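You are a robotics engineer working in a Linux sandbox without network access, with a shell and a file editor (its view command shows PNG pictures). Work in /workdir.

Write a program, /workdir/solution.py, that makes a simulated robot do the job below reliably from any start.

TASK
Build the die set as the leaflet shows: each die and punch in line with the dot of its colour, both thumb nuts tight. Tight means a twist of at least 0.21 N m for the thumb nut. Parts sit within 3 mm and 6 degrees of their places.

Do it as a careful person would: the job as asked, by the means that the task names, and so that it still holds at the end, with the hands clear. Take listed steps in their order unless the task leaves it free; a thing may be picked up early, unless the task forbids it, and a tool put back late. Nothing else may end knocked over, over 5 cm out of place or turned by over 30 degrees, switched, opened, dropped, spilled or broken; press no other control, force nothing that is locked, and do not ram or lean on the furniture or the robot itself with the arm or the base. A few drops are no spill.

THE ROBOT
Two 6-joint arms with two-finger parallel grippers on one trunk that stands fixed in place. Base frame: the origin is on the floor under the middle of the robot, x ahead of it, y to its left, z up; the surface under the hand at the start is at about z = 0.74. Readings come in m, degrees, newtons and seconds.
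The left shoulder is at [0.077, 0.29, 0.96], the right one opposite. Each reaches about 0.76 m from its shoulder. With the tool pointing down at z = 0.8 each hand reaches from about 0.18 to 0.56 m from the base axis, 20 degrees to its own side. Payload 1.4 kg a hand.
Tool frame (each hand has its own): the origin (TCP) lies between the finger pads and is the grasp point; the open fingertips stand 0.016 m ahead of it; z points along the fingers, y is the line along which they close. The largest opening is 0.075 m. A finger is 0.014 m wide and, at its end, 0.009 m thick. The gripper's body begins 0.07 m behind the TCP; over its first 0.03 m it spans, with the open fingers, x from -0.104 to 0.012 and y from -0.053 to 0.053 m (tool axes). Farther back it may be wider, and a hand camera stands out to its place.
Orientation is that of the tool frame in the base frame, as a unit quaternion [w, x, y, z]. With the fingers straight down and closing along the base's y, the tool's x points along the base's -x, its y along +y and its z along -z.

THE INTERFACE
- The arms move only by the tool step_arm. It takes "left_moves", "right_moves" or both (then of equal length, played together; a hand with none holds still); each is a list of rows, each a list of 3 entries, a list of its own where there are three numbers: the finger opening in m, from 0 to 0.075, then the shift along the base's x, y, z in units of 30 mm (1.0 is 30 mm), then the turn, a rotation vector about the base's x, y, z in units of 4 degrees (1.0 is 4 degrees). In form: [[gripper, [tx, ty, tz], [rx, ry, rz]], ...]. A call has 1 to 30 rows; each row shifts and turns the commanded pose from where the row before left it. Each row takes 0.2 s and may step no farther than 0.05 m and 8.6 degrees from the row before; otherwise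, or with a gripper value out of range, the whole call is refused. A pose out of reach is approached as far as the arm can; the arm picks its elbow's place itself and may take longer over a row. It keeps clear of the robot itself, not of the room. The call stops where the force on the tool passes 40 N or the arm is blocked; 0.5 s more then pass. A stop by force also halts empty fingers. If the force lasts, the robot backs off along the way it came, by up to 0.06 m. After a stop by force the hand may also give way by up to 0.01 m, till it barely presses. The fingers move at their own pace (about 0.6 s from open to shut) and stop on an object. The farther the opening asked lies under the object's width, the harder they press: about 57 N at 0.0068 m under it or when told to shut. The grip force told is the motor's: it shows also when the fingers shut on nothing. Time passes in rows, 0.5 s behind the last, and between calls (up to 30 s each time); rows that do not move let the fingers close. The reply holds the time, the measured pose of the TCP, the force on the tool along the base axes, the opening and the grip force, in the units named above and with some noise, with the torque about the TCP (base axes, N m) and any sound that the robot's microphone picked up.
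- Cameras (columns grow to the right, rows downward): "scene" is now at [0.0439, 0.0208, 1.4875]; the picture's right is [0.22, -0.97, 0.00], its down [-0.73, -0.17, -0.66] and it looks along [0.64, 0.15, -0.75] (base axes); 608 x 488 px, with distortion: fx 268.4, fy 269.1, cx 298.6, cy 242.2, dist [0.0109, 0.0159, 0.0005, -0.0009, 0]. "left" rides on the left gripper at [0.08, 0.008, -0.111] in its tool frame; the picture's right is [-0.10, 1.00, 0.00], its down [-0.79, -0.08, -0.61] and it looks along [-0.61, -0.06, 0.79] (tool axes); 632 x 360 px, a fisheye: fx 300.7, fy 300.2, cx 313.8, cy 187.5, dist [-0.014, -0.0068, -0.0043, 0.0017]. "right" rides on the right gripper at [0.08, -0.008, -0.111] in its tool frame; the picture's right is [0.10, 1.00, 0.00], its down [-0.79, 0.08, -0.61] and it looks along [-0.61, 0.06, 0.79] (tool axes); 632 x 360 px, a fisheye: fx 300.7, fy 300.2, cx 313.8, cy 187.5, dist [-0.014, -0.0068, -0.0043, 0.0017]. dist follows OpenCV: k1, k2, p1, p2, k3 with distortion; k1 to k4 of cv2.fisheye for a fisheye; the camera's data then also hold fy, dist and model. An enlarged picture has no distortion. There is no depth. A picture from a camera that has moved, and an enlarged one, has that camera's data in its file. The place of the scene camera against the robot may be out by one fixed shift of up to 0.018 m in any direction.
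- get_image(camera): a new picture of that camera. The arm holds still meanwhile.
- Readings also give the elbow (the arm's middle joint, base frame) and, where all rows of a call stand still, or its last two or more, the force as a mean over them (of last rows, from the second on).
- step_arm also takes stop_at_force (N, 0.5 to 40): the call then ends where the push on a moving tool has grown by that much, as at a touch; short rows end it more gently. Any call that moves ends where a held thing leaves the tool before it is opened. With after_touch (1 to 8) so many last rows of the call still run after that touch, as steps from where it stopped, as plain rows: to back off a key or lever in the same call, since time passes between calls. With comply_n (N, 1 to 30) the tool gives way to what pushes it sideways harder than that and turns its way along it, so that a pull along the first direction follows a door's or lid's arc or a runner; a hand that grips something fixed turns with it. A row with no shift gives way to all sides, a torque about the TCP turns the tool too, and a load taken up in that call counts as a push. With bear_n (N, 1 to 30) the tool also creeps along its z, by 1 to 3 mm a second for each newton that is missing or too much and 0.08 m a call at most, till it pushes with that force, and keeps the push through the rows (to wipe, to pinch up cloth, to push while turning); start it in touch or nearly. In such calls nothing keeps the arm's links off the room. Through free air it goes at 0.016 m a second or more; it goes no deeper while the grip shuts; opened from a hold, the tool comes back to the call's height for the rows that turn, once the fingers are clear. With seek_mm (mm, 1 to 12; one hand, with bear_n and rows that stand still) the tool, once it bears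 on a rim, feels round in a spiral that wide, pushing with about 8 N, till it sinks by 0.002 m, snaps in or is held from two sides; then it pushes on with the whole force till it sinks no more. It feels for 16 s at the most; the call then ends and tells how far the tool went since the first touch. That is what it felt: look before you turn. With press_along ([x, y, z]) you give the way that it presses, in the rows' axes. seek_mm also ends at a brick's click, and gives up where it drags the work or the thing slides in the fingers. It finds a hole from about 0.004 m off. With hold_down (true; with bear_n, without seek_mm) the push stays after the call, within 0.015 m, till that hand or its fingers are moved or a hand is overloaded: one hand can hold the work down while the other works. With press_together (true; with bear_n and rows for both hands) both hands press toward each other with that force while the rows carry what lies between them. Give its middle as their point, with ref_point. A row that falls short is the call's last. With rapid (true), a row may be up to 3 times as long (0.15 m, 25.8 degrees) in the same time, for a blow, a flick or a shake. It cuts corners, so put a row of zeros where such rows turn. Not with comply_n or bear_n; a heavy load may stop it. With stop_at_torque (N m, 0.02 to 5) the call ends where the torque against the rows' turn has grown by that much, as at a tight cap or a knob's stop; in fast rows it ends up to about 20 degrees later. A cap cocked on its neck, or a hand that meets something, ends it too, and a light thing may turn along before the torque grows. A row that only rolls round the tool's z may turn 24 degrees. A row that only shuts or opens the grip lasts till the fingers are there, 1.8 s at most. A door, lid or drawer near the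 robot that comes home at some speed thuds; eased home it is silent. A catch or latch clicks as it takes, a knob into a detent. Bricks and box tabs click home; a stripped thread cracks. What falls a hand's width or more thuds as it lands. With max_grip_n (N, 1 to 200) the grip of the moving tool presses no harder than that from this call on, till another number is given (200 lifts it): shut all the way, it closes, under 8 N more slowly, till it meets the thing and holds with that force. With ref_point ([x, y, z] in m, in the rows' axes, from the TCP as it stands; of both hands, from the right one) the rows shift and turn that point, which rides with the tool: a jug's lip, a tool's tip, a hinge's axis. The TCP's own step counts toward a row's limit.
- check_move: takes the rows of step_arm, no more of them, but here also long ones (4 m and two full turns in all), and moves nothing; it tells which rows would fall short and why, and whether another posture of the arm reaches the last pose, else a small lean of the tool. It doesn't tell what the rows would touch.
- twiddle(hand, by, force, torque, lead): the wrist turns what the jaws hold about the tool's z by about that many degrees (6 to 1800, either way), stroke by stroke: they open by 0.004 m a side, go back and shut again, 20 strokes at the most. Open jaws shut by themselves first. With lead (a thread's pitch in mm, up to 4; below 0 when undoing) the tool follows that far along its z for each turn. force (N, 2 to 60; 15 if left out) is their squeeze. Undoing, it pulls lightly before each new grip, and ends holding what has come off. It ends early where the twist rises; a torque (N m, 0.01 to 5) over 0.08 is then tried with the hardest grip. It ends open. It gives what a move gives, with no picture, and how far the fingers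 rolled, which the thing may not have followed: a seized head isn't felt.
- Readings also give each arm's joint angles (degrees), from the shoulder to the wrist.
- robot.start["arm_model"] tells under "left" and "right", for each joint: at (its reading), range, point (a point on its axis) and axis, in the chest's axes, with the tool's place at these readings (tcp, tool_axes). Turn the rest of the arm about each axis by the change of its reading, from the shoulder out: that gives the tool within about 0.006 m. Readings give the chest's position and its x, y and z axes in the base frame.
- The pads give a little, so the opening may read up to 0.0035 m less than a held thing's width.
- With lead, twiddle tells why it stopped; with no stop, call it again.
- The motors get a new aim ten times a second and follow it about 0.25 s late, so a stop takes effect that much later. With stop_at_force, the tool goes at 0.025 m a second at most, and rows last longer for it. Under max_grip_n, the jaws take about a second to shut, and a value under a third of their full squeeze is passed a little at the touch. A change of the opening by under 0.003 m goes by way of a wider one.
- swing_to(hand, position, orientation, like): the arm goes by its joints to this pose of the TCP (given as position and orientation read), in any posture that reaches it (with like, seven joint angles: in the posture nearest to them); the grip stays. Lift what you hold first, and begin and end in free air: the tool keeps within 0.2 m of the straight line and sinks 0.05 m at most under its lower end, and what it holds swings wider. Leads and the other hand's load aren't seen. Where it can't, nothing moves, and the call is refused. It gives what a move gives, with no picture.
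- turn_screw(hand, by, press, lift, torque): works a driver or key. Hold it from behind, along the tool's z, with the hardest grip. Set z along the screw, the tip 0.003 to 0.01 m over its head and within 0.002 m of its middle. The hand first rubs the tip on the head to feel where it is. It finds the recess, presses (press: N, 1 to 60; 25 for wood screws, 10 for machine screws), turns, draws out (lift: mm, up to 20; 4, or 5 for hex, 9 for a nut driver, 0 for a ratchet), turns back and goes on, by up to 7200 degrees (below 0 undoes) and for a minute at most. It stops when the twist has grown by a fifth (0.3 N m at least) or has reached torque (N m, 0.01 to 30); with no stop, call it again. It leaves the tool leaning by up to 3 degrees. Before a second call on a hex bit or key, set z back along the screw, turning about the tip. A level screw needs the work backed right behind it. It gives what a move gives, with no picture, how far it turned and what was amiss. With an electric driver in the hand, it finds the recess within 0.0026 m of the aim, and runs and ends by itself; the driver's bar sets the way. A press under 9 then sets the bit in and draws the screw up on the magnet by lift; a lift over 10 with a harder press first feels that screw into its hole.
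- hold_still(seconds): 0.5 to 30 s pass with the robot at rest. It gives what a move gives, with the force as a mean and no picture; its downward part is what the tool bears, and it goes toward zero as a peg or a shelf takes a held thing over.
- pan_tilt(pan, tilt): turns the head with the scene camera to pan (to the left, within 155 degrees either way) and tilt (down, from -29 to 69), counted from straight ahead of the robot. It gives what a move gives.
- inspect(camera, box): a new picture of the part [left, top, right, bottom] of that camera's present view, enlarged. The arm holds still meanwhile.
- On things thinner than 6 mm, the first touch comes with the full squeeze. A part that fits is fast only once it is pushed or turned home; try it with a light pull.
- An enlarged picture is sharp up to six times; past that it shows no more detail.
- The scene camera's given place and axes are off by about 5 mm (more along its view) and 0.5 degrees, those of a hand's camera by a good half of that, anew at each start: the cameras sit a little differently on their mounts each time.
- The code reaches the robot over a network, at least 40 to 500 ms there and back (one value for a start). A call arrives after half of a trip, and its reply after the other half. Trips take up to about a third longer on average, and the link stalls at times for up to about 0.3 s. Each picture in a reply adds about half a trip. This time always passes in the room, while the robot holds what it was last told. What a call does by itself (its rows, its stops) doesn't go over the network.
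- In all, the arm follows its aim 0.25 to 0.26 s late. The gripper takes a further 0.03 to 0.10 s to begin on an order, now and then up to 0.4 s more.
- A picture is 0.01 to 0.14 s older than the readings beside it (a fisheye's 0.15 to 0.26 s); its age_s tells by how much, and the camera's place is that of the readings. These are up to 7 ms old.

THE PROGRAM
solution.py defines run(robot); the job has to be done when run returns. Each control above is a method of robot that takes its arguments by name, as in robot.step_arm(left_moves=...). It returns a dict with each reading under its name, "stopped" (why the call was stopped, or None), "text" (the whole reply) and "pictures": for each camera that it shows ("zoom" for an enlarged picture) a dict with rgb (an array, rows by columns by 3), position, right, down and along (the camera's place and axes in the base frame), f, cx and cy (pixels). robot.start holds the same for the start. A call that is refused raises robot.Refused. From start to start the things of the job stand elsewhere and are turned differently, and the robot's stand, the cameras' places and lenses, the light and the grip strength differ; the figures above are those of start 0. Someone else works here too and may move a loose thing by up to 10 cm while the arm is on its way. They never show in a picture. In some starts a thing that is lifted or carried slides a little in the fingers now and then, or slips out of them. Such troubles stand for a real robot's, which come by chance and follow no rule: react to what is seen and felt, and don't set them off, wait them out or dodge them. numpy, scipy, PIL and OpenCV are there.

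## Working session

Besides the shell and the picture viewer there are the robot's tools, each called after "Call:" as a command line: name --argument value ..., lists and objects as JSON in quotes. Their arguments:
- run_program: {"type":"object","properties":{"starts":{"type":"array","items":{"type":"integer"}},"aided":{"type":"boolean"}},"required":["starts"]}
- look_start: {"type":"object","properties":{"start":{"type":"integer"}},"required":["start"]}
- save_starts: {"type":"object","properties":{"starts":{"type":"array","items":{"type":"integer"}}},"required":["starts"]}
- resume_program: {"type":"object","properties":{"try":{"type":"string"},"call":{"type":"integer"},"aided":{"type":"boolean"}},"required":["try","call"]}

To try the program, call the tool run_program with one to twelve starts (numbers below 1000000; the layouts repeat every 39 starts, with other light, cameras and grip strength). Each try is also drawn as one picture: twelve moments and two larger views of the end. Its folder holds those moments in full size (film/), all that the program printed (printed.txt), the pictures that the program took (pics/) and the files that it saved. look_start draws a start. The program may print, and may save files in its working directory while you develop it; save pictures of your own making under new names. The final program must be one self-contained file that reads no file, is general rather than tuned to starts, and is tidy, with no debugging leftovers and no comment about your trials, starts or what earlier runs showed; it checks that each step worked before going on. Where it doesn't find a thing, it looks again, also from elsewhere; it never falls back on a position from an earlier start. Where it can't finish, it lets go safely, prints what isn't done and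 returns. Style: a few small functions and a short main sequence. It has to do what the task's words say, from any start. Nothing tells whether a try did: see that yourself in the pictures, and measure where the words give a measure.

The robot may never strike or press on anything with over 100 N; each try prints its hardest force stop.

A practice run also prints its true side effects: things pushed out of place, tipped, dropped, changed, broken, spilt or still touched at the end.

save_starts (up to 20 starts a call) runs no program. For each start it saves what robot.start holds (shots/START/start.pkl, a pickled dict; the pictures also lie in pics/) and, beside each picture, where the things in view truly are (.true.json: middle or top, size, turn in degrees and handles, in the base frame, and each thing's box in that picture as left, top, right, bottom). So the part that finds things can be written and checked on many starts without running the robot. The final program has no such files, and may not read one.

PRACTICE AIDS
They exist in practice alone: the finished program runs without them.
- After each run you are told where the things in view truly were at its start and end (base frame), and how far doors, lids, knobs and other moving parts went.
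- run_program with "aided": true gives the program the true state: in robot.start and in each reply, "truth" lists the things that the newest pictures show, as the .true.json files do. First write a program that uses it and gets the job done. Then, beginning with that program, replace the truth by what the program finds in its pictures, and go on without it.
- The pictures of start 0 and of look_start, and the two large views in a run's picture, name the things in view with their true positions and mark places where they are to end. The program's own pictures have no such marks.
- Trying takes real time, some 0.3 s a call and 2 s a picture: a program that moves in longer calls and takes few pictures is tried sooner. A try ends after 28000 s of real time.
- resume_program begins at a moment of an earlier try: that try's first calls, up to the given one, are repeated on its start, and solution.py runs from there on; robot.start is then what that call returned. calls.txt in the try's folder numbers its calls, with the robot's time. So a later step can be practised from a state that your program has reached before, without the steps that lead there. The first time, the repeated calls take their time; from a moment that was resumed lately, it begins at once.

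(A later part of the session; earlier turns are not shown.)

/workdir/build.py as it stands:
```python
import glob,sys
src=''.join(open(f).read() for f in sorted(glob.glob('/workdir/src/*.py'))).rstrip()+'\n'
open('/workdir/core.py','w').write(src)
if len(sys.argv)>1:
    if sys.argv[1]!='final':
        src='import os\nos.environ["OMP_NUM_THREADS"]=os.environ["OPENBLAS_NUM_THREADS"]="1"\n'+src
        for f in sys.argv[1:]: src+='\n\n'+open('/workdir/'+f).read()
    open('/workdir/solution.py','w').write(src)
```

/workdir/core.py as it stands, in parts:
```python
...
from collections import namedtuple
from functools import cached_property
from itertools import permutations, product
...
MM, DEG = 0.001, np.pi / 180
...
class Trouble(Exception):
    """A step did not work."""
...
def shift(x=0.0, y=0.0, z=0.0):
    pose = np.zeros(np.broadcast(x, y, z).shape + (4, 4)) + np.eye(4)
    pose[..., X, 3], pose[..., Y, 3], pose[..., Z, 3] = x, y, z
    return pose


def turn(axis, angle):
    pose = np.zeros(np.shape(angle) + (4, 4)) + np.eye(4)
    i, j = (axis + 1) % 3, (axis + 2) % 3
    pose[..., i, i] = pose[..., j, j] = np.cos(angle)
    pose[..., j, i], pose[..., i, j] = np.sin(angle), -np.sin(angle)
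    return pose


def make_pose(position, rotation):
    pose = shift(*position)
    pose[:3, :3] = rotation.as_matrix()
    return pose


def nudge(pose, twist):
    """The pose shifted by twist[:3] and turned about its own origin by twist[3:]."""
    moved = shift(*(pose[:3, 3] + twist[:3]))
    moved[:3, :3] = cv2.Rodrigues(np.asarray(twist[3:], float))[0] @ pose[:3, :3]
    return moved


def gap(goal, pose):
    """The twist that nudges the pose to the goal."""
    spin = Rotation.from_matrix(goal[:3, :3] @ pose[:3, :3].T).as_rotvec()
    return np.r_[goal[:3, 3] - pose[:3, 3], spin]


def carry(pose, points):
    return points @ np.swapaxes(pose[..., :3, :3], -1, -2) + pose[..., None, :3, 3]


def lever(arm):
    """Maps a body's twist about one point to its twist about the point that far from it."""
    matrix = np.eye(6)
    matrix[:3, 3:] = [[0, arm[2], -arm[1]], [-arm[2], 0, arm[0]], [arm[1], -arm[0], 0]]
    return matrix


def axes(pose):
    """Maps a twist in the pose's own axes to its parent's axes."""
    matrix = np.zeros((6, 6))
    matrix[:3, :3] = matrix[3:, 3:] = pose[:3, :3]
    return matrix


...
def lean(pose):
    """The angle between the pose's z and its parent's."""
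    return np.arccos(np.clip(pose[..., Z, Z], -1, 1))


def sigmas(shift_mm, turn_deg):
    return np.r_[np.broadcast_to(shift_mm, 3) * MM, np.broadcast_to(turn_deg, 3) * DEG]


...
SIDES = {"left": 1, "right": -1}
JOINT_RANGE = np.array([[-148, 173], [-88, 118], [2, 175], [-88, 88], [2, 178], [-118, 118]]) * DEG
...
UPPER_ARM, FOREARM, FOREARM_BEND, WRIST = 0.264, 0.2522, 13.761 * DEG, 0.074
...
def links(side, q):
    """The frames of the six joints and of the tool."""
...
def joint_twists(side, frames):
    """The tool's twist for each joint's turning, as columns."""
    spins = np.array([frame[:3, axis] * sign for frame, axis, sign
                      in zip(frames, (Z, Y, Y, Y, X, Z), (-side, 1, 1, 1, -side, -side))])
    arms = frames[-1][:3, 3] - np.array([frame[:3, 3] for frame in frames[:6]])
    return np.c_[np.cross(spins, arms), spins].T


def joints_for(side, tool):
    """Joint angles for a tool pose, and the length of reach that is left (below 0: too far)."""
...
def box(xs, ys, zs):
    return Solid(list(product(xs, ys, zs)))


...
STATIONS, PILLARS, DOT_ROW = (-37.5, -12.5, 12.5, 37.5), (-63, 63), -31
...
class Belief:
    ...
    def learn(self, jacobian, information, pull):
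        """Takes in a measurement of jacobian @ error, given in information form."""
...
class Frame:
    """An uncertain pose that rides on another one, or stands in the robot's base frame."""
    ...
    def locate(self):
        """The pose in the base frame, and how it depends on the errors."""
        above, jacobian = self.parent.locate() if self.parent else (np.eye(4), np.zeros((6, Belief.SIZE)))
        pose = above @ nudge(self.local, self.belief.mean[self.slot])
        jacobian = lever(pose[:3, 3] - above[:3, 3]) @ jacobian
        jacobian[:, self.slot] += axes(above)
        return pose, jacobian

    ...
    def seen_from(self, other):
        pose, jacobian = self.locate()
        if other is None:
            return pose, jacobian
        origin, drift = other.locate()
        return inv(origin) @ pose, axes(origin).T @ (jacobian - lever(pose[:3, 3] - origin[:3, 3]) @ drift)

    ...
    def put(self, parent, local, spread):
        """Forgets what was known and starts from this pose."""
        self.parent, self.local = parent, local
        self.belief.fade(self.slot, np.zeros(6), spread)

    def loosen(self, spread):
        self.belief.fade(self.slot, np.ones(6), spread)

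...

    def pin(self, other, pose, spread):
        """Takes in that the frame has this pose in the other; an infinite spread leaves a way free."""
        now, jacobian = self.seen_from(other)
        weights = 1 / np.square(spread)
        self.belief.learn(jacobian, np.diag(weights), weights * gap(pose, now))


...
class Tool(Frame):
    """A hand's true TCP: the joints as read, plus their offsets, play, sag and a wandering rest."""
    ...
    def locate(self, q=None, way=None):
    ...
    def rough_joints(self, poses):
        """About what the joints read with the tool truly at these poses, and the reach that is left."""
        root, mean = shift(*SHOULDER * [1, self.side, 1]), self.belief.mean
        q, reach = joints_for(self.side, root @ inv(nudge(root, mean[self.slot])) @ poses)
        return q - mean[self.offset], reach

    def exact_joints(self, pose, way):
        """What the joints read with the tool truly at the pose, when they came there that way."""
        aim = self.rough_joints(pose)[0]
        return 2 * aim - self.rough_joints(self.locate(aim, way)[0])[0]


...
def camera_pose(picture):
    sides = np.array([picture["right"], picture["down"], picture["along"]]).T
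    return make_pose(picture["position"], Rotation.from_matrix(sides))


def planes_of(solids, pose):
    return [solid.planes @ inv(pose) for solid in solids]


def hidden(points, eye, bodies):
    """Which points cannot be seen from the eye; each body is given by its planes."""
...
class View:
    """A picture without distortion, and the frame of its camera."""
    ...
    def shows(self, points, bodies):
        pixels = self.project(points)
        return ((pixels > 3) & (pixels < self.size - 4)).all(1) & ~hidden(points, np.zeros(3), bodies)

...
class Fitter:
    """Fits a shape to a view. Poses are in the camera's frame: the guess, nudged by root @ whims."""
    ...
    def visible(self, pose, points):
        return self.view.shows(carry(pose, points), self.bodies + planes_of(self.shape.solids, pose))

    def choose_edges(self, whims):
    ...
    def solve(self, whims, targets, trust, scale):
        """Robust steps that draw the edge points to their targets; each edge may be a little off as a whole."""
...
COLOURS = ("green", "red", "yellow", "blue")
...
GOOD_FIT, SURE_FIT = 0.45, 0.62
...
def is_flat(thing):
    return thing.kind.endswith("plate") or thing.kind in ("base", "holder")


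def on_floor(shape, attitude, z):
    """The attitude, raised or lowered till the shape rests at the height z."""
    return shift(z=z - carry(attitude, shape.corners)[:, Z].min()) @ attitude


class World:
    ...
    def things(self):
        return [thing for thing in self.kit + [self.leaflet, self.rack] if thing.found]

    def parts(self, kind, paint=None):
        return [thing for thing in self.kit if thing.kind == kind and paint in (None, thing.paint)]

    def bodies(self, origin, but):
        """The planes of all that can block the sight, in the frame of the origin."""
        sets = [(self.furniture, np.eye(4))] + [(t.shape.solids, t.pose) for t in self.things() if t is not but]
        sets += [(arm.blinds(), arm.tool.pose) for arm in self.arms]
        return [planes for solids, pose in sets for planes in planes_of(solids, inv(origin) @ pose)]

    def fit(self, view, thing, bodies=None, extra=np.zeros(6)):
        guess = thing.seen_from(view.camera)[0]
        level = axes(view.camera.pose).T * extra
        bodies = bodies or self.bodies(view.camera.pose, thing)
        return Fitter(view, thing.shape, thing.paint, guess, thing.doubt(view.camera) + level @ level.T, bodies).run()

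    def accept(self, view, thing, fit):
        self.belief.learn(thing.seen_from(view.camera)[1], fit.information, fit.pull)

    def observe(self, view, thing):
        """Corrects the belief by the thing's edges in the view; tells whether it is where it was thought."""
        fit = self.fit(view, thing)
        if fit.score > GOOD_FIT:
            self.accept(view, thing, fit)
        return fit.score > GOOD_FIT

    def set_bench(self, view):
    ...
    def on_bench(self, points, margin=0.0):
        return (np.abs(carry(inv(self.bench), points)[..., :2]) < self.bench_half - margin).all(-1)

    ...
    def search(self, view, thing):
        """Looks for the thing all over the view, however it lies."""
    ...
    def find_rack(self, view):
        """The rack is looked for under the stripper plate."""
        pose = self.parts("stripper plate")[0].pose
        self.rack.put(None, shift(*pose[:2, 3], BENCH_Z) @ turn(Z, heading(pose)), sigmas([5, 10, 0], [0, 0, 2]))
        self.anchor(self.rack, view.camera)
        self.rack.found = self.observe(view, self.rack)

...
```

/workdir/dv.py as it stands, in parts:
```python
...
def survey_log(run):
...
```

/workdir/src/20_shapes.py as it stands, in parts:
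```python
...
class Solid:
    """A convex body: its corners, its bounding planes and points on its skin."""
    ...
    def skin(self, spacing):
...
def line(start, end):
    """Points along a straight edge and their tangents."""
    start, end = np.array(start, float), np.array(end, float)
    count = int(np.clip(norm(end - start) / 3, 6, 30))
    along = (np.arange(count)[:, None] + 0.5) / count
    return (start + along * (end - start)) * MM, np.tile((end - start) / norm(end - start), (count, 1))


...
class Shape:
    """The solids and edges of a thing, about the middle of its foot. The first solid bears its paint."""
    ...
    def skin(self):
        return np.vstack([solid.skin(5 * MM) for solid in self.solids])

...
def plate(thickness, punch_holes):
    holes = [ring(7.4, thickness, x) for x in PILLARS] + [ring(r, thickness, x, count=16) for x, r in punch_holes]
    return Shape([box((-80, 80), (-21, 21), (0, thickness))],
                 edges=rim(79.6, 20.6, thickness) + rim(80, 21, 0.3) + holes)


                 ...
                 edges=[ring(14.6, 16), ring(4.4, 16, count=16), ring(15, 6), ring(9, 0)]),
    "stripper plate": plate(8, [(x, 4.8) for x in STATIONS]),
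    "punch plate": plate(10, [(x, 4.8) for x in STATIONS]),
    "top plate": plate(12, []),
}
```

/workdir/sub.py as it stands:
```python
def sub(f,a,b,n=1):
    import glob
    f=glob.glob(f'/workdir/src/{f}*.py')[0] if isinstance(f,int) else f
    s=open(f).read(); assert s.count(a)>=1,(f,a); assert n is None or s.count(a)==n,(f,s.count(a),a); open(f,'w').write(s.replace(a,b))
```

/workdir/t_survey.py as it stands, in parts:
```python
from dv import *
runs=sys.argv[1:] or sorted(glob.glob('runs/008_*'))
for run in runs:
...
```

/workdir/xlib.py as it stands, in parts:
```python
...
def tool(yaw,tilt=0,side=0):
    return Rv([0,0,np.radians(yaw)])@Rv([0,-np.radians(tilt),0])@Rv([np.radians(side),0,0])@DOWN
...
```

```bash
cd /workdir
python3 - <<'E'
from sub import sub
sub(30,'''    def pin(self, other, pose, spread):
        """Takes in that the frame has this pose in the other; an infinite spread leaves a way free."""
        now, jacobian = self.seen_from(other)
        weights = 1 / np.square(spread)
        self.belief.learn(jacobian, np.diag(weights), weights * gap(pose, now))
''','''    def pin(self, other, points, axis, value, spread):
        """Takes in that these points of the frame have that coordinate in the other frame."""
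        pose, jacobian = self.seen_from(other)
        places = carry(pose, np.array(points, float))
        rows = np.array([lever(place - pose[:3, 3])[axis] for place in places]) @ jacobian
        self.belief.learn(rows, np.eye(len(rows)) / spread ** 2, (value - places[:, axis]) / spread ** 2)
''')
sub(20,'''    "top plate": plate(12, []),
}
''','''    "top plate": plate(12, []),
}


def finger(side, opening):
    """One finger in the tool frame, as two solids."""
    def section(z, back, front, thickness):
        return [(x, side * (opening / MM / 2 + y), z) for x in (back, front) for y in (0, thickness)]

    return [Solid(section(16.5, -7, 6.5, 6) + section(-12, -31, 10, 10)),
            Solid(section(-12, -31, 10, 10) + section(-32, -54, 11, 18) + section(-64, -104, 12, 27))]


PALM = box((-104, 12), (-53, 53), (-100, -64))
CAMERA_HOUSING = box((12, 98), (-26, 26), (-135, -95))
FINGER_OUTLINES = Shape([PALM], edges=[
    line(*[(x, side * (37.5 + y), z) for x, y, z in ends]) for side in (-1, 1) for ends in (
        [(4, 0, 16.6), (-5, 0, 16.6)], [(-8, 0, 14.5), (-26, 0, -6.5)], [(6.8, 2.4, 12.5), (10, 4.6, -13)])])
''')
sub(50,'''    def observe(self, view, thing):
        """Corrects the belief by the thing's edges in the view; tells whether it is where it was thought."""
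        fit = self.fit(view, thing)
        if fit.score > GOOD_FIT:
            self.accept(view, thing, fit)
        return fit.score > GOOD_FIT
''','''    def observe(self, view, thing, slack=None):
        """Corrects the belief by the thing's edges; tells whether it was seen. It may have moved by the slack."""
        fit = self.fit(view, thing)
        if slack is not None and fit.score < 0.75:
            moved = self.fit(view, thing, slack=slack)
            if moved.score > max(fit.score + 0.12, GOOD_FIT + 0.05):
                fit = moved
                thing.loosen(slack)
        if fit.score > GOOD_FIT:
            self.accept(view, thing, fit)
        return fit.score > GOOD_FIT
''')
sub(50,'''    def fit(self, view, thing, bodies=None, extra=np.zeros(6)):
        guess = thing.seen_from(view.camera)[0]
        level = axes(view.camera.pose).T * extra
        bodies = bodies or self.bodies(view.camera.pose, thing)
        return Fitter(view, thing.shape, thing.paint, guess, thing.doubt(view.camera) + level @ level.T, bodies).run()
''','''    def fit(self, view, thing, bodies=None, slack=np.zeros(6)):
        guess, jacobian = thing.seen_from(view.camera)
        added = jacobian[:, thing.slot] * slack
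        doubt = jacobian @ self.belief.cov @ jacobian.T + added @ added.T
        return Fitter(view, thing.shape, thing.paint, guess, doubt,
                      bodies or self.bodies(view.camera.pose, thing)).run()
''')
sub(50,'''    def bodies(self, origin, but):
        """The planes of all that can block the sight, in the frame of the origin."""
        sets = [(self.furniture, np.eye(4))] + [(t.shape.solids, t.pose) for t in self.things() if t is not but]
        sets += [(arm.blinds(), arm.tool.pose) for arm in self.arms]
        return [planes for solids, pose in sets for planes in planes_of(solids, inv(origin) @ pose)]
''','''    def solids(self, but):
        """(solid, pose) pairs for the furniture and all things but one."""
        poses = [(self.furniture, np.eye(4))] + [(t.shape.solids, t.pose) for t in self.things() if t is not but]
        return [(solid, pose) for solids, pose in poses for solid in solids]

    def bodies(self, origin, but):
        """The planes of all that can block the sight, in the frame of the origin."""
        hands = [(solid, pose) for arm in self.arms for pose in [arm.tool.pose] for solid in arm.blinds()]
        return [solid.planes @ inv(pose) @ origin for solid, pose in self.solids(but) + hands]
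''')
sub(40,'''def planes_of(solids, pose):
    return [solid.planes @ inv(pose) for solid in solids]


''','')
sub(40,'''        return self.view.shows(carry(pose, points), self.bodies + planes_of(self.shape.solids, pose))
''','''        own = [solid.planes @ inv(pose) for solid in self.shape.solids]
        return self.view.shows(carry(pose, points), self.bodies + own)
''')
sub(10,"from functools import cached_property","from functools import cache, cached_property")
sub(20,"def finger(side, opening):\n","@cache\ndef finger(side, opening):\n")
sub(20,'"""One finger in the tool frame, as two solids."""','"""One finger in the tool frame, as two solids, for an opening in mm."""')
sub(20,"opening / MM / 2","opening / 2")
E
cat > src/60_arm.py <<'E'

# ---------------------------------------------------------------- moving an arm

PARKED = np.array([-85, -10, 110, 80, 90, 0]) * DEG
JOINT_LAG = np.array([0.28, 0.5, 0.5, 0.42, 0.4, 0.35]) * DEG
FULL_OPENING = 75 * MM


@cache
def hand_cloud(opening):
    """Balls (x, y, z, radius) that stand for the gripper, with the opening in mm."""
    tips, roots = zip(*(finger(side, opening) for side in (-1, 1)))
    groups = [(tips, 5 * MM, 0), (roots, 9 * MM, 1 * MM), ([PALM], 9 * MM, 2 * MM), ([CAMERA_HOUSING], 11 * MM, 2 * MM)]
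    balls = [[*point, radius] for solids, spacing, radius in groups for s in solids for point in s.skin(spacing)]
    return np.array(balls + [[-0.044, 0, z, 0.04] for z in (-0.11, -0.14, -0.17)])


def clearances(points, radii, solids, reach=25 * MM):
    """For each set of balls and each solid near any of them, the distance between them, up to the reach."""
    rows, grown = [np.full(len(points), reach)], reach + radii
    low, high = (points - grown[:, None]).min(1), (points + grown[:, None]).max(1)
    for solid, pose in solids:
        corners = carry(pose, solid.corners)
        least, most = corners.min(0), corners.max(0)
        sets = np.flatnonzero(((low < most) & (high > least)).all(1))
        if len(sets):
            near = np.ones((len(sets), len(radii)), bool)
            for axis in (X, Y, Z):
                near &= np.abs(points[sets, :, axis] - (least + most)[axis] / 2) < (most - least)[axis] / 2 + grown
            which, ball = np.nonzero(near)
            planes = solid.planes @ inv(pose)
            distances = (planes[:, :3] @ points[sets[which], ball].T + planes[:, 3:]).max(0) - radii[ball]
            rows.append(np.full(len(points), reach))
            np.minimum.at(rows[-1], sets[which], distances)
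    return np.array(rows).T


class Arm:
    def __init__(self, robot, world, name):
        self.robot, self.world, self.name, self.side = robot, world, name, SIDES[name]
        self.aim, self.bias = self.read_pose(robot.start), np.zeros(6)
        self.tool = Tool(world.belief, self.side, joints_for(self.side, self.aim)[0])
        self.lens = robot.start["pictures"][name]
        self.camera = Frame(world.belief, self.tool, inv(self.aim) @ camera_pose(self.lens), sigmas(3, 0.35))
        self.opening = self.width = robot.start[f"{name}_width"]
        self.held = None

    def read_pose(self, reply):
        w, x, y, z = reply[f"{self.name}_orientation"]
        return make_pose(reply[f"{self.name}_position"], Rotation.from_quat([x, y, z, w]))

    def read(self, reply):
        self.tool.moved(joints_for(self.side, self.read_pose(reply))[0])
        self.width = reply[f"{self.name}_width"]

    def resume(self, reply):
        """Goes on from where a call that ends by itself has left the hand."""
        self.read(reply)
        self.aim, self.bias = self.read_pose(reply), np.zeros(6)

    def blinds(self):
        opening = round(self.width / MM)
        return [PALM, *finger(-1, opening), *finger(1, opening)]

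    def send(self, poses, **options):
        """Plays one row for each commanded pose."""
        for first in range(0, len(poses), 30):
            chunk = [self.aim, *poses[first:first + 30]]
            steps = [gap(after, before) for before, after in zip(chunk, chunk[1:])]
            rows = [[float(self.opening), (s[:3] / 0.03).tolist(), (s[3:] / (4 * DEG)).tolist()] for s in steps]
            reply = self.robot.step_arm(**{f"{self.name}_moves": rows}, **options)
            if reply["stopped"]:
                self.resume(reply)
                raise Trouble(f"the {self.name} arm {reply['stopped']}")
            self.aim = chunk[-1]
            self.read(reply)
        return reply

    def follow(self, path, stride, free=True):
        """Leads the joints along the path, aiming past its end by what their friction holds them back."""
        start, last = self.tool.q, path[-1] - (path[-2] if len(path) > 2 else self.tool.q)
        strain = joints_for(self.side, self.aim)[0] + self.bias - start
        share = np.minimum(np.abs(last) / ((0.1 if len(path) <= 2 else 0.01) * DEG), 1)
        lead = share * JOINT_LAG * np.sign(last) + (1 - share) * np.clip(strain, -JOINT_LAG, JOINT_LAG)
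        aims = np.vstack([start + strain, np.array(path[1:]) + lead]) - self.bias
        aims = np.clip(aims, *(JOINT_RANGE + [0.3 * DEG, -0.3 * DEG]).T)
        aims[:, 2] = np.maximum(aims[:, 2], FOREARM_BEND + DEG)
        poses = links(self.side, spaced(self.side, aims, stride))[-1]
        self.send([*poses[1:], poses[-1]])
        if free:
            strain, went = aims[-1] + self.bias - self.tool.q, self.tool.q - start
            sliding = (np.abs(went) > 0.2 * DEG) & (share == 1)
            self.bias += np.where(sliding, JOINT_LAG * np.sign(last), np.clip(strain, -JOINT_LAG, JOINT_LAG)) - strain

    def joints_to(self, pose):
        rough = self.tool.exact_joints(pose, self.tool.way)
        return self.tool.exact_joints(pose, np.clip(self.tool.way + (rough - self.tool.q) / (0.25 * DEG), -1, 1))

    def slide(self, pose, stride=15 * MM, free=True):
        """Moves the tool along a straight line to the pose."""
        here, end = self.tool.pose, self.joints_to(pose)
        twist = gap(pose, here)
        shares = np.linspace(0, 1, int(norm(twist[:3]) / (8 * MM)) + 2)
        path = self.tool.rough_joints(np.array([nudge(here, twist * share) for share in shares]))[0]
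        path += np.outer(1 - shares, self.tool.q - path[0]) + np.outer(shares, end - path[-1])
        self.follow(path, stride, free)

    def miss(self, pose, point):
        """How far a point of the tool is from where the pose would have it."""
        return (carry(pose, point[None]) - carry(self.tool.pose, point[None]))[0]

    def settle(self, pose, across, up=1.5 * MM, point=np.zeros(3), tries=5):
        """Brings the tool to the pose, within the given distances across and up."""
        for _ in range(tries):
            miss = self.miss(pose, point)
            if norm(miss[:2]) < across and abs(miss[Z]) < up and norm(gap(pose, self.tool.pose)[3:]) < 1.2 * DEG:
                return True
            self.slide(pose)
        return False

    def rise(self, height, stride=15 * MM):
        self.slide(shift(z=height) @ self.tool.pose, stride)

    def grip(self, opening):
        self.opening = opening
        self.send([self.aim])

    def room(self, path, solids):
        """The least distance of the arm and its load from the solids, at each of these joint readings."""
        frames = links(self.side, path + self.world.belief.mean[self.tool.offset])
        balls = hand_cloud(round((self.width if self.held else max(self.opening, self.width)) / MM))
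        if self.held:
            load = carry(self.held.seen_from(self.tool)[0], self.held.shape.skin)
            balls = np.vstack([balls, np.c_[load, np.zeros(len(load))]])
        tools = self.tool.locate(path[-1], np.zeros(6))[0] @ inv(frames[-1][-1]) @ frames[-1]
        limbs = np.stack([frames[3][:, :3, 3] * share + frames[2][:, :3, 3] * (1 - share) for share in (1, 0.7)], 1)
        points = np.concatenate([carry(tools, balls[:, :3]), limbs], 1)
        return clearances(points, np.r_[balls[:, 3], 0.045, 0.045], solids).min(1)

    def raised(self, q, height):
        """Joint angles near q that hold the hand higher and a little nearer."""
        for _ in range(round(height / (20 * MM))):
            frames = links(self.side, q)
            twists = joint_twists(self.side, frames) * np.array([1, 1, 1, 0.1, 0.1, 0.1])[:, None]
            wish = np.r_[20 * MM * (np.array([0, 0, 1]) - 0.25 * frames[0][:3, X]), 0, 0, 0]
            step = np.linalg.solve(twists.T @ twists + 0.001 * np.eye(6), twists.T @ wish)
            q = np.clip(q + step, *(JOINT_RANGE + [2 * DEG, -2 * DEG]).T)
        return q

    def travel(self, goal):
        """Goes by the joints to these readings, on the lowest way that is clear."""
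        solids, start = self.world.solids(self.held), self.tool.q
        ends = self.room(np.array([start, goal]), solids)
        best = (-np.inf, None)
        for first, second in sorted(product(np.array([0, 40, 80, 140]) * MM, repeat=2), key=sum):
            stops = [start, self.raised(start, first), self.raised(goal, second), goal]
            path = spaced(self.side, np.array(stops), 12 * MM)
            places = links(self.side, path)[-1][:, :3, 3]
            from_ends = norm(places[:, None] - places[[0, -1]], axis=2)
            wanted = np.minimum((ends - 2 * MM + 0.3 * from_ends).min(1), 22 * MM)
            best = max(best, ((self.room(path, solids) - wanted).min(), path), key=lambda way: way[0])
            if best[0] >= 0:
                break
        if best[0] < -10 * MM:
            raise Trouble(f"there is no clear way for the {self.name} arm")
        self.follow(best[1], 32 * MM if self.held else 42 * MM)

    def park(self):
        if np.abs(self.tool.q - PARKED).max() > 3 * DEG:
            self.travel(PARKED)

    def view(self, points, least=190):
        """An enlarged picture round these points of the base frame."""
        rays = carry(inv(self.camera.pose), points)
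        aside = norm(rays[:, :2], axis=1, keepdims=True) + 1e-9
        pixels = [self.lens["cx"], self.lens["cy"]] + self.lens["f"] * np.arctan2(aside, rays[:, 2:]) * rays[:, :2] / aside
        size = np.array(self.lens["rgb"].shape[1::-1]) - 1
        pixels = np.clip(pixels, 0, size)
        half = np.clip(np.ptp(pixels, axis=0).max() + 30, least, size.min()) / 2
        middle = np.clip((pixels.min(0) + pixels.max(0)) / 2, half, size - half)
        area = np.r_[middle - half, middle + half].round().astype(int).tolist()
        picture = self.robot.inspect(camera=self.name, box=area)["pictures"]["zoom"]
        return View(picture["rgb"], picture["f"], (picture["cx"], picture["cy"]), self.camera)

    def see_fingers(self):
        """Learns from the open fingers' outline how the camera sits on the hand."""
        view = self.view(carry(self.tool.pose, box((0, 1), (-45, 45), (-10, 20)).corners))
        guess, jacobian = self.tool.seen_from(self.camera)
        fit = Fitter(view, FINGER_OUTLINES, None, guess, self.tool.doubt(self.camera), []).run()
        if fit.score > SURE_FIT:
            self.world.belief.learn(jacobian, fit.information, fit.pull)
        return fit.score > SURE_FIT


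def spaced(side, path, stride):
    """The joint path in even rows, none of which takes the tool farther than the stride or 7.5 degrees."""
    shares = np.linspace(0, len(path) - 1, 8 * len(path) + 17)
    fine = np.array([np.interp(shares, np.arange(len(path)), column) for column in path.T]).T
    poses = links(side, fine)[-1]
    shifts = norm(np.diff(poses[:, :3, 3], axis=0), axis=1)
    turns = norm(np.diff(poses[:, :3, :3], axis=0), axis=(1, 2)) / np.sqrt(2)
    rows = np.r_[0, np.cumsum(np.maximum(shifts / stride, turns / (7.5 * DEG)) + 1e-9)]
    marks = np.linspace(0, rows[-1], int(rows[-1]) + 2)
    return np.array([np.interp(marks, rows, column) for column in fine.T]).T

E
cat > src/70_plan.py <<'E'

# ---------------------------------------------------------------- choosing grasps

DOWN = turn(Y, np.pi)
SPINS = turn(Z, np.arange(0, 360, 10) * DEG)
TILTS = np.array([-45, -30, -20, -10, 0, 10, 20, 28, 35, 42, 48, 54]) * DEG
TIP_HEIGHT = {"die": 14.5, "punch": 53, "spacer": 5, "spring": 18, "nut": 7}
HOVER, PICK_GAP, RELEASE_GAP = 40 * MM, 14 * MM, 9 * MM
SIGHT_LINE = np.c_[np.linspace([80, 0, -112], [16, 0, -14], 14), np.full(14, -2)] * MM

# A place for a part, in a frame: it meets its hole or pin `entry` above the pose, and may be let go `drop` above it.
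Goal = namedtuple("Goal", "frame pose entry drop")
Move = namedtuple("Move", "cost arm grasp goal")
NO_MOVE = Move(np.inf, None, None, None)


def is_round(thing):
    return not is_flat(thing)


def grip_width(thing):
    return np.ptp(thing.shape.solids[0].corners[:, Y]) / (np.cos(15 * DEG) if is_round(thing) else 1)


def symmetries(thing):
    return SPINS if is_round(thing) else SPINS[::18]


def placed(goal):
    return (goal.frame.pose if goal.frame else np.eye(4)) @ goal.pose


def tool_at(tilt, roll, width):
    """The tool tilted about its closing line and rolled, with the lowest corner of its pads over the origin."""
    attitude = turn(X, roll) @ turn(Y, -tilt) @ DOWN
    corner = 6.5 * MM * np.clip(tilt / (45 * DEG), -1, 1)
    tip = carry(attitude, np.array([[corner - 0.5 * MM, 0, 16.5 * MM]]))[0]
    sunk = (6.5 * MM - abs(corner)) * abs(np.sin(tilt)) - 0.5 * width * abs(np.sin(roll))
    return shift(*-tip + [0, 0, sunk]) @ attitude


def grasps(thing, pose):
    """Tool poses in the thing's frame, each with its variants by symmetry, and what each costs."""
    if is_flat(thing):
        options = list(product(TILTS[[0, 1, 2, 4, 6, 8, 10]], np.array([0, -9, 9, -17, 17]) * DEG,
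                               np.array([0, -15, 15, -28, 28, -68, 68]) * MM))
        middle = thing.shape.height / 2
        poses = [shift(offset, 0, middle) @ turn(X, roll) @ shift(z=min(-middle + 2 * MM, -3.5 * MM))
                 @ tool_at(tilt, 0, 0) for tilt, roll, offset in options]
        costs = [(tilt / (30 * DEG)) ** 2 + (roll / (5 * DEG)) ** 2 + (offset / (22 * MM)) ** 2
                 for tilt, roll, offset in options]
        return symmetries(thing) @ np.array(poses)[:, None], np.array(costs)
    tools = np.array([tool_at(tilt, 0, 0) for tilt in TILTS])
    costs = (TILTS / (28 * DEG)) ** 2
    if lean(pose) < 30 * DEG:
        return SPINS @ shift(z=TIP_HEIGHT[thing.kind] * MM) @ tools[:, None], costs
    head = carry(pose, thing.shape.solids[0].corners)
    foot = shift(*head.mean(0)[:2], max(head[:, Z].min() + 2.5 * MM, head.mean(0)[Z] - 7 * MM))
    if lean(pose) > 150 * DEG:
        return inv(pose) @ foot @ SPINS @ tools[:, None], costs
    along = np.arctan2(pose[Y, Z], pose[X, Z]) + np.array([0, np.pi])
    return (inv(pose) @ foot @ turn(Z, along)[:, None] @ tools).reshape(-1, 1, 4, 4), np.tile(costs, 2)


def strain(arm, tools, lift):
    """How near the arm comes to its limits, at these tool poses and the lift above them."""
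    worst = 0
    for poses in (tools, shift(z=lift) @ tools):
        q, reach = arm.tool.rough_joints(poses)
        spare = np.minimum(q - JOINT_RANGE[:, 0], JOINT_RANGE[:, 1] - q)
        cost = 12 * MM / np.maximum(reach, 1e-6) + (4 * DEG / np.maximum(spare, 1e-6)).sum(-1)
        worst = np.maximum(worst, np.where((reach > 3 * MM) & (spare > 2 * DEG).all(-1), cost, np.inf))
    return worst


def crowding(tools, opening, solids):
    """How near the gripper comes to the solids at these poses; they must leave the camera its view."""
    balls = np.vstack([hand_cloud(round(opening / MM)), SIGHT_LINE])
    gaps = clearances(carry(tools.astype(np.float32), balls[:, :3].astype(np.float32)), balls[:, 3], solids)
    return np.where(gaps.min(1) > 1.2 * MM, (3 * MM / np.maximum(gaps, 1e-6) - 0.12).sum(1), np.inf)


def pose_costs(arm, tools, lift, opening, solids):
    """Strain and crowding; without solids, the strain alone."""
    costs = strain(arm, tools, lift)
    if solids and np.isfinite(costs).any():
        costs[np.isfinite(costs)] += crowding(tools[np.isfinite(costs)], opening, solids)
    return costs


def lift_for(thing):
    """How far a thing is raised when it is picked."""
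    return max(HOVER, thing.shape.drums[0].foot * MM + 15 * MM if is_round(thing) else 0)


def release_costs(arm, thing, holds, goal, solids):
    """For tool poses in the thing's frame: the cost of each variant at the goal, and the height to let go at."""
    tools = placed(goal) @ symmetries(thing) @ holds[:, None]
    costs, heights = np.full(tools.shape[:2], np.inf), np.zeros(tools.shape[:2])
    for height in np.linspace(0, goal.drop, 4 if goal.drop and solids else 1):
        rest = costs > 6
        new = pose_costs(arm, shift(z=height) @ tools[rest], goal.entry + 15 * MM - height,
                         grip_width(thing) + RELEASE_GAP, solids) + 2 * height / max(goal.drop, MM)
        heights[rest] = np.where(new < costs[rest], height, heights[rest])
        costs[rest] = np.minimum(costs[rest], new)
    return costs, heights


class Picks:
    """The ways to pick a thing from a pose with one arm."""

    def __init__(self, arm, thing, pose, solids):
        variants, own = grasps(thing, pose)
        costs = pose_costs(arm, pose @ variants, lift_for(thing), grip_width(thing) + PICK_GAP, solids) + own[:, None]
        order = [i for i in np.argsort(costs.min(1)) if np.isfinite(costs[i].min())][:24]
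        self.arm, self.thing = arm, thing
        self.holds, self.costs = variants[order, costs[order].argmin(1)], costs[order].min(1)

    def to(self, goal, solids):
        if not len(self.costs):
            return NO_MOVE
        costs = self.costs + release_costs(self.arm, self.thing, self.holds, goal, solids)[0].min(1)
        if goal.entry:
            costs += (lean(DOWN @ self.holds) / (22 * DEG)) ** 2
            costs[np.abs(self.holds[:, Z, Y]) > np.sin(10 * DEG)] = np.inf
        return Move(costs.min(), self.arm, self.holds[costs.argmin()], goal)


def cheapest(moves):
    return min(moves, key=lambda move: move.cost)


def rest_stops(world, thing):
    """Free places on the bench where the thing can be set down to be picked anew."""
    grid = np.array(list(product(*(np.arange(-half, half, 30 * MM) for half in world.bench_half), [0])))
    spots = carry(world.bench, grid)
    spots = spots[world.on_bench(spots, 45 * MM)]
    attitudes = [turn(Z, yaw * DEG) for yaw in (0, 45, 90, 135)] if is_flat(thing) else [np.eye(4)]
    if is_round(thing) and lean(thing.pose) > 60 * DEG:
        attitudes += [turn(Z, yaw * DEG) @ turn(Y, np.pi / 2) for yaw in (0, 90, 180, 270)]
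    others = [(solid, pose) for solid, pose in world.solids(thing) if solid not in world.furniture]
    for attitude in attitudes[thing.kind == "punch":]:
        poses = shift(*spots.T) @ on_floor(thing.shape, attitude, 0)
        points = carry(poses, thing.shape.skin[::3])
        free = clearances(points, np.zeros(points.shape[1]), others, 30 * MM).min(1) >= 30 * MM
        free &= world.on_bench(points, 25 * MM).all(1)
        yield from (Goal(None, pose, 0.0, 0.0) for pose in poses[free])


def next_move(world, thing, goal, stops=()):
    """The move that takes the thing to its goal, or to a stop from which it is easier to get there."""
    solids = world.solids(thing)
    picks = [Picks(arm, thing, thing.pose, solids) for arm in world.arms]
    best = cheapest(pick.to(goal, solids) for pick in picks)
    if best.cost < 11:
        return best

    def by_way_of(stop, solids):
        first = cheapest(pick.to(stop, solids) for pick in picks)
        if first.cost == np.inf:
            return first
        second = cheapest(Picks(arm, thing, placed(stop), solids).to(goal, solids) for arm in world.arms)
        return first._replace(cost=first.cost + min(second.cost, 40 + 10 * lean(stop.pose)) + 1)

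    stops = [*stops, *rest_stops(world, thing)]
    chosen = np.random.default_rng(0).permutation(len(stops))[:70]
    hopes = sorted((by_way_of(stops[i], None) for i in chosen), key=lambda move: move.cost)
    for count, hope in enumerate(hopes[:12]):
        if hope.cost < best.cost and (count < 4 or best.cost > 25):
            best = cheapest([best, by_way_of(hope.goal, solids)])
    if best.cost == np.inf:
        raise Trouble(f"the {thing} cannot be reached")
    return best

E
python3 build.py && cat > t_plan.py <<'E'
from dv import *
class R:
    def __init__(s,st): s.start=st
def goals(w):
    st=dict(zip(COLOURS,STATIONS));G=[]
    def g(t,x,z,e,d): G.append((t,Goal(w.base,shift(x*MM,0,z*MM),e*MM,d*MM)))
    for c in COLOURS: g(w.parts('die',c)[0],st[c],12,12,7)
    for t,x in zip(w.parts('spacer'),PILLARS): g(t,x,24,104,45)
    g(w.parts('stripper plate')[0],0,40,88,30)
    for t,x in zip(w.parts('spring'),PILLARS): g(t,x,48,80,20)
    g(w.parts('punch plate')[0],0,80,48,6)
    for c in COLOURS: g(w.parts('punch',c)[0],st[c],39,51,4)
    g(w.parts('top plate')[0],0,100,28,3)
    for t,x in zip(w.parts('nut'),PILLARS): g(t,x,128,1,0)
    return G
for run in sys.argv[1:] or sorted(glob.glob('runs/008_*')):
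    w,v,v0,L=survey_log(run)
    for t in w.kit: w.search(v,t)
    w.find_rack(v);w.arms=[Arm(R(L[0][2]),w,h) for h in SIDES];out=[];t0=time.time()
    for t,g in goals(w):
        s=t.paint[:3]+t.kind[:3]+':'
        for k in range(3):
            try: m=next_move(w,t,g)
            except Trouble as e: s+='FAIL';break
            G=m.grasp;c,h=release_costs(m.arm,t,G[None],m.goal,w.solids(t))
            s+=f"{m.arm.name[0]}{np.degrees(np.arcsin(-G[2,0])):.0f}"+(f"/r{np.degrees(np.arcsin(G[2,1])):.0f}/s{G[0,3]*1000:.0f}" if is_flat(t) else '')+f"c{m.cost:.0f}"+(f"h{h[0,c[0].argmin()]*1000:.0f}" if h[0,c[0].argmin()] else '')+' '
            t.put(m.goal.frame,m.goal.pose,np.zeros(6))
            if m.goal is g: break
        t.put(g.frame,g.pose,np.zeros(6));out.append(s.strip())
    print(run[8:],f'{time.time()-t0:.0f}s',' | '.join(out),flush=True)
E
OMP_NUM_THREADS=1 python3 t_plan.py runs/008_start0 runs/008_start16 runs/008_start3 runs/008_start18
```

```text
_start0 15s gredie:l-10c4 | reddie:r28c11h7 | yeldie:r10c12 l28c9h7 | bludie:r42c13 l-10c7h7 | brospa:r35c9h15 | brospa:r48c11 l0c4h30 | blastr:l0/r0/s1c4h20 | purspr:l-10c3 | purspr:r28c4 | silpun:FAIL | grepun:FAIL | redpun:FAIL | yelpun:FAIL | blupun:r-30c9 | oratop:l0/r0/s14c4 | blanut:l0c1 | blanut:r28c4
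_start16 39s gredie:l-10c4 | reddie:l-20c9h7 | yeldie:r10c44 l-10c43 l0c42 | bludie:r0c10 l-10c7h7 | brospa:l0c3h30 | brospa:l42c10h15 | blastr:l20/r-9/s-3c9 | purspr:r28c5 l0c2 | purspr:l35c6 | silpun:FAIL | grepun:FAIL | redpun:l28c8 | yelpun:FAIL | blupun:l20c7 | oratop:l20/r0/s25c6 | blanut:l0c2 | blanut:l-20c4
_start3 18s gredie:l-10c4 | reddie:l-20c8h7 | yeldie:l28c10h7 | bludie:l28c10 l-10c7h7 | brospa:l0c4h30 | brospa:l0c3h30 | blastr:l0/r0/s-1c3h20 | purspr:l0c1 | purspr:l0c1 | silpun:l0/r0/s-16c3 | grepun:FAIL | redpun:l35c10 | yelpun:FAIL | blupun:l28c8 | oratop:FAIL | blanut:r0c4 l0c1 | blanut:l0c1
_start18 22s gredie:r28c7 l-10c4 | reddie:l-20c8h7 | yeldie:l-30c13h7 | bludie:r10c9 l-10c7h7 | brospa:l0c3h30 | brospa:l0c3h30 | blastr:l0/r0/s1c3h20 | purspr:l0c1 | purspr:l28c4 | silpun:FAIL | grepun:FAIL | redpun:l42c11 | yelpun:FAIL | blupun:l35c10 | oratop:l0/r0/s14c3 | blanut:l0c2 | blanut:r35c6
```

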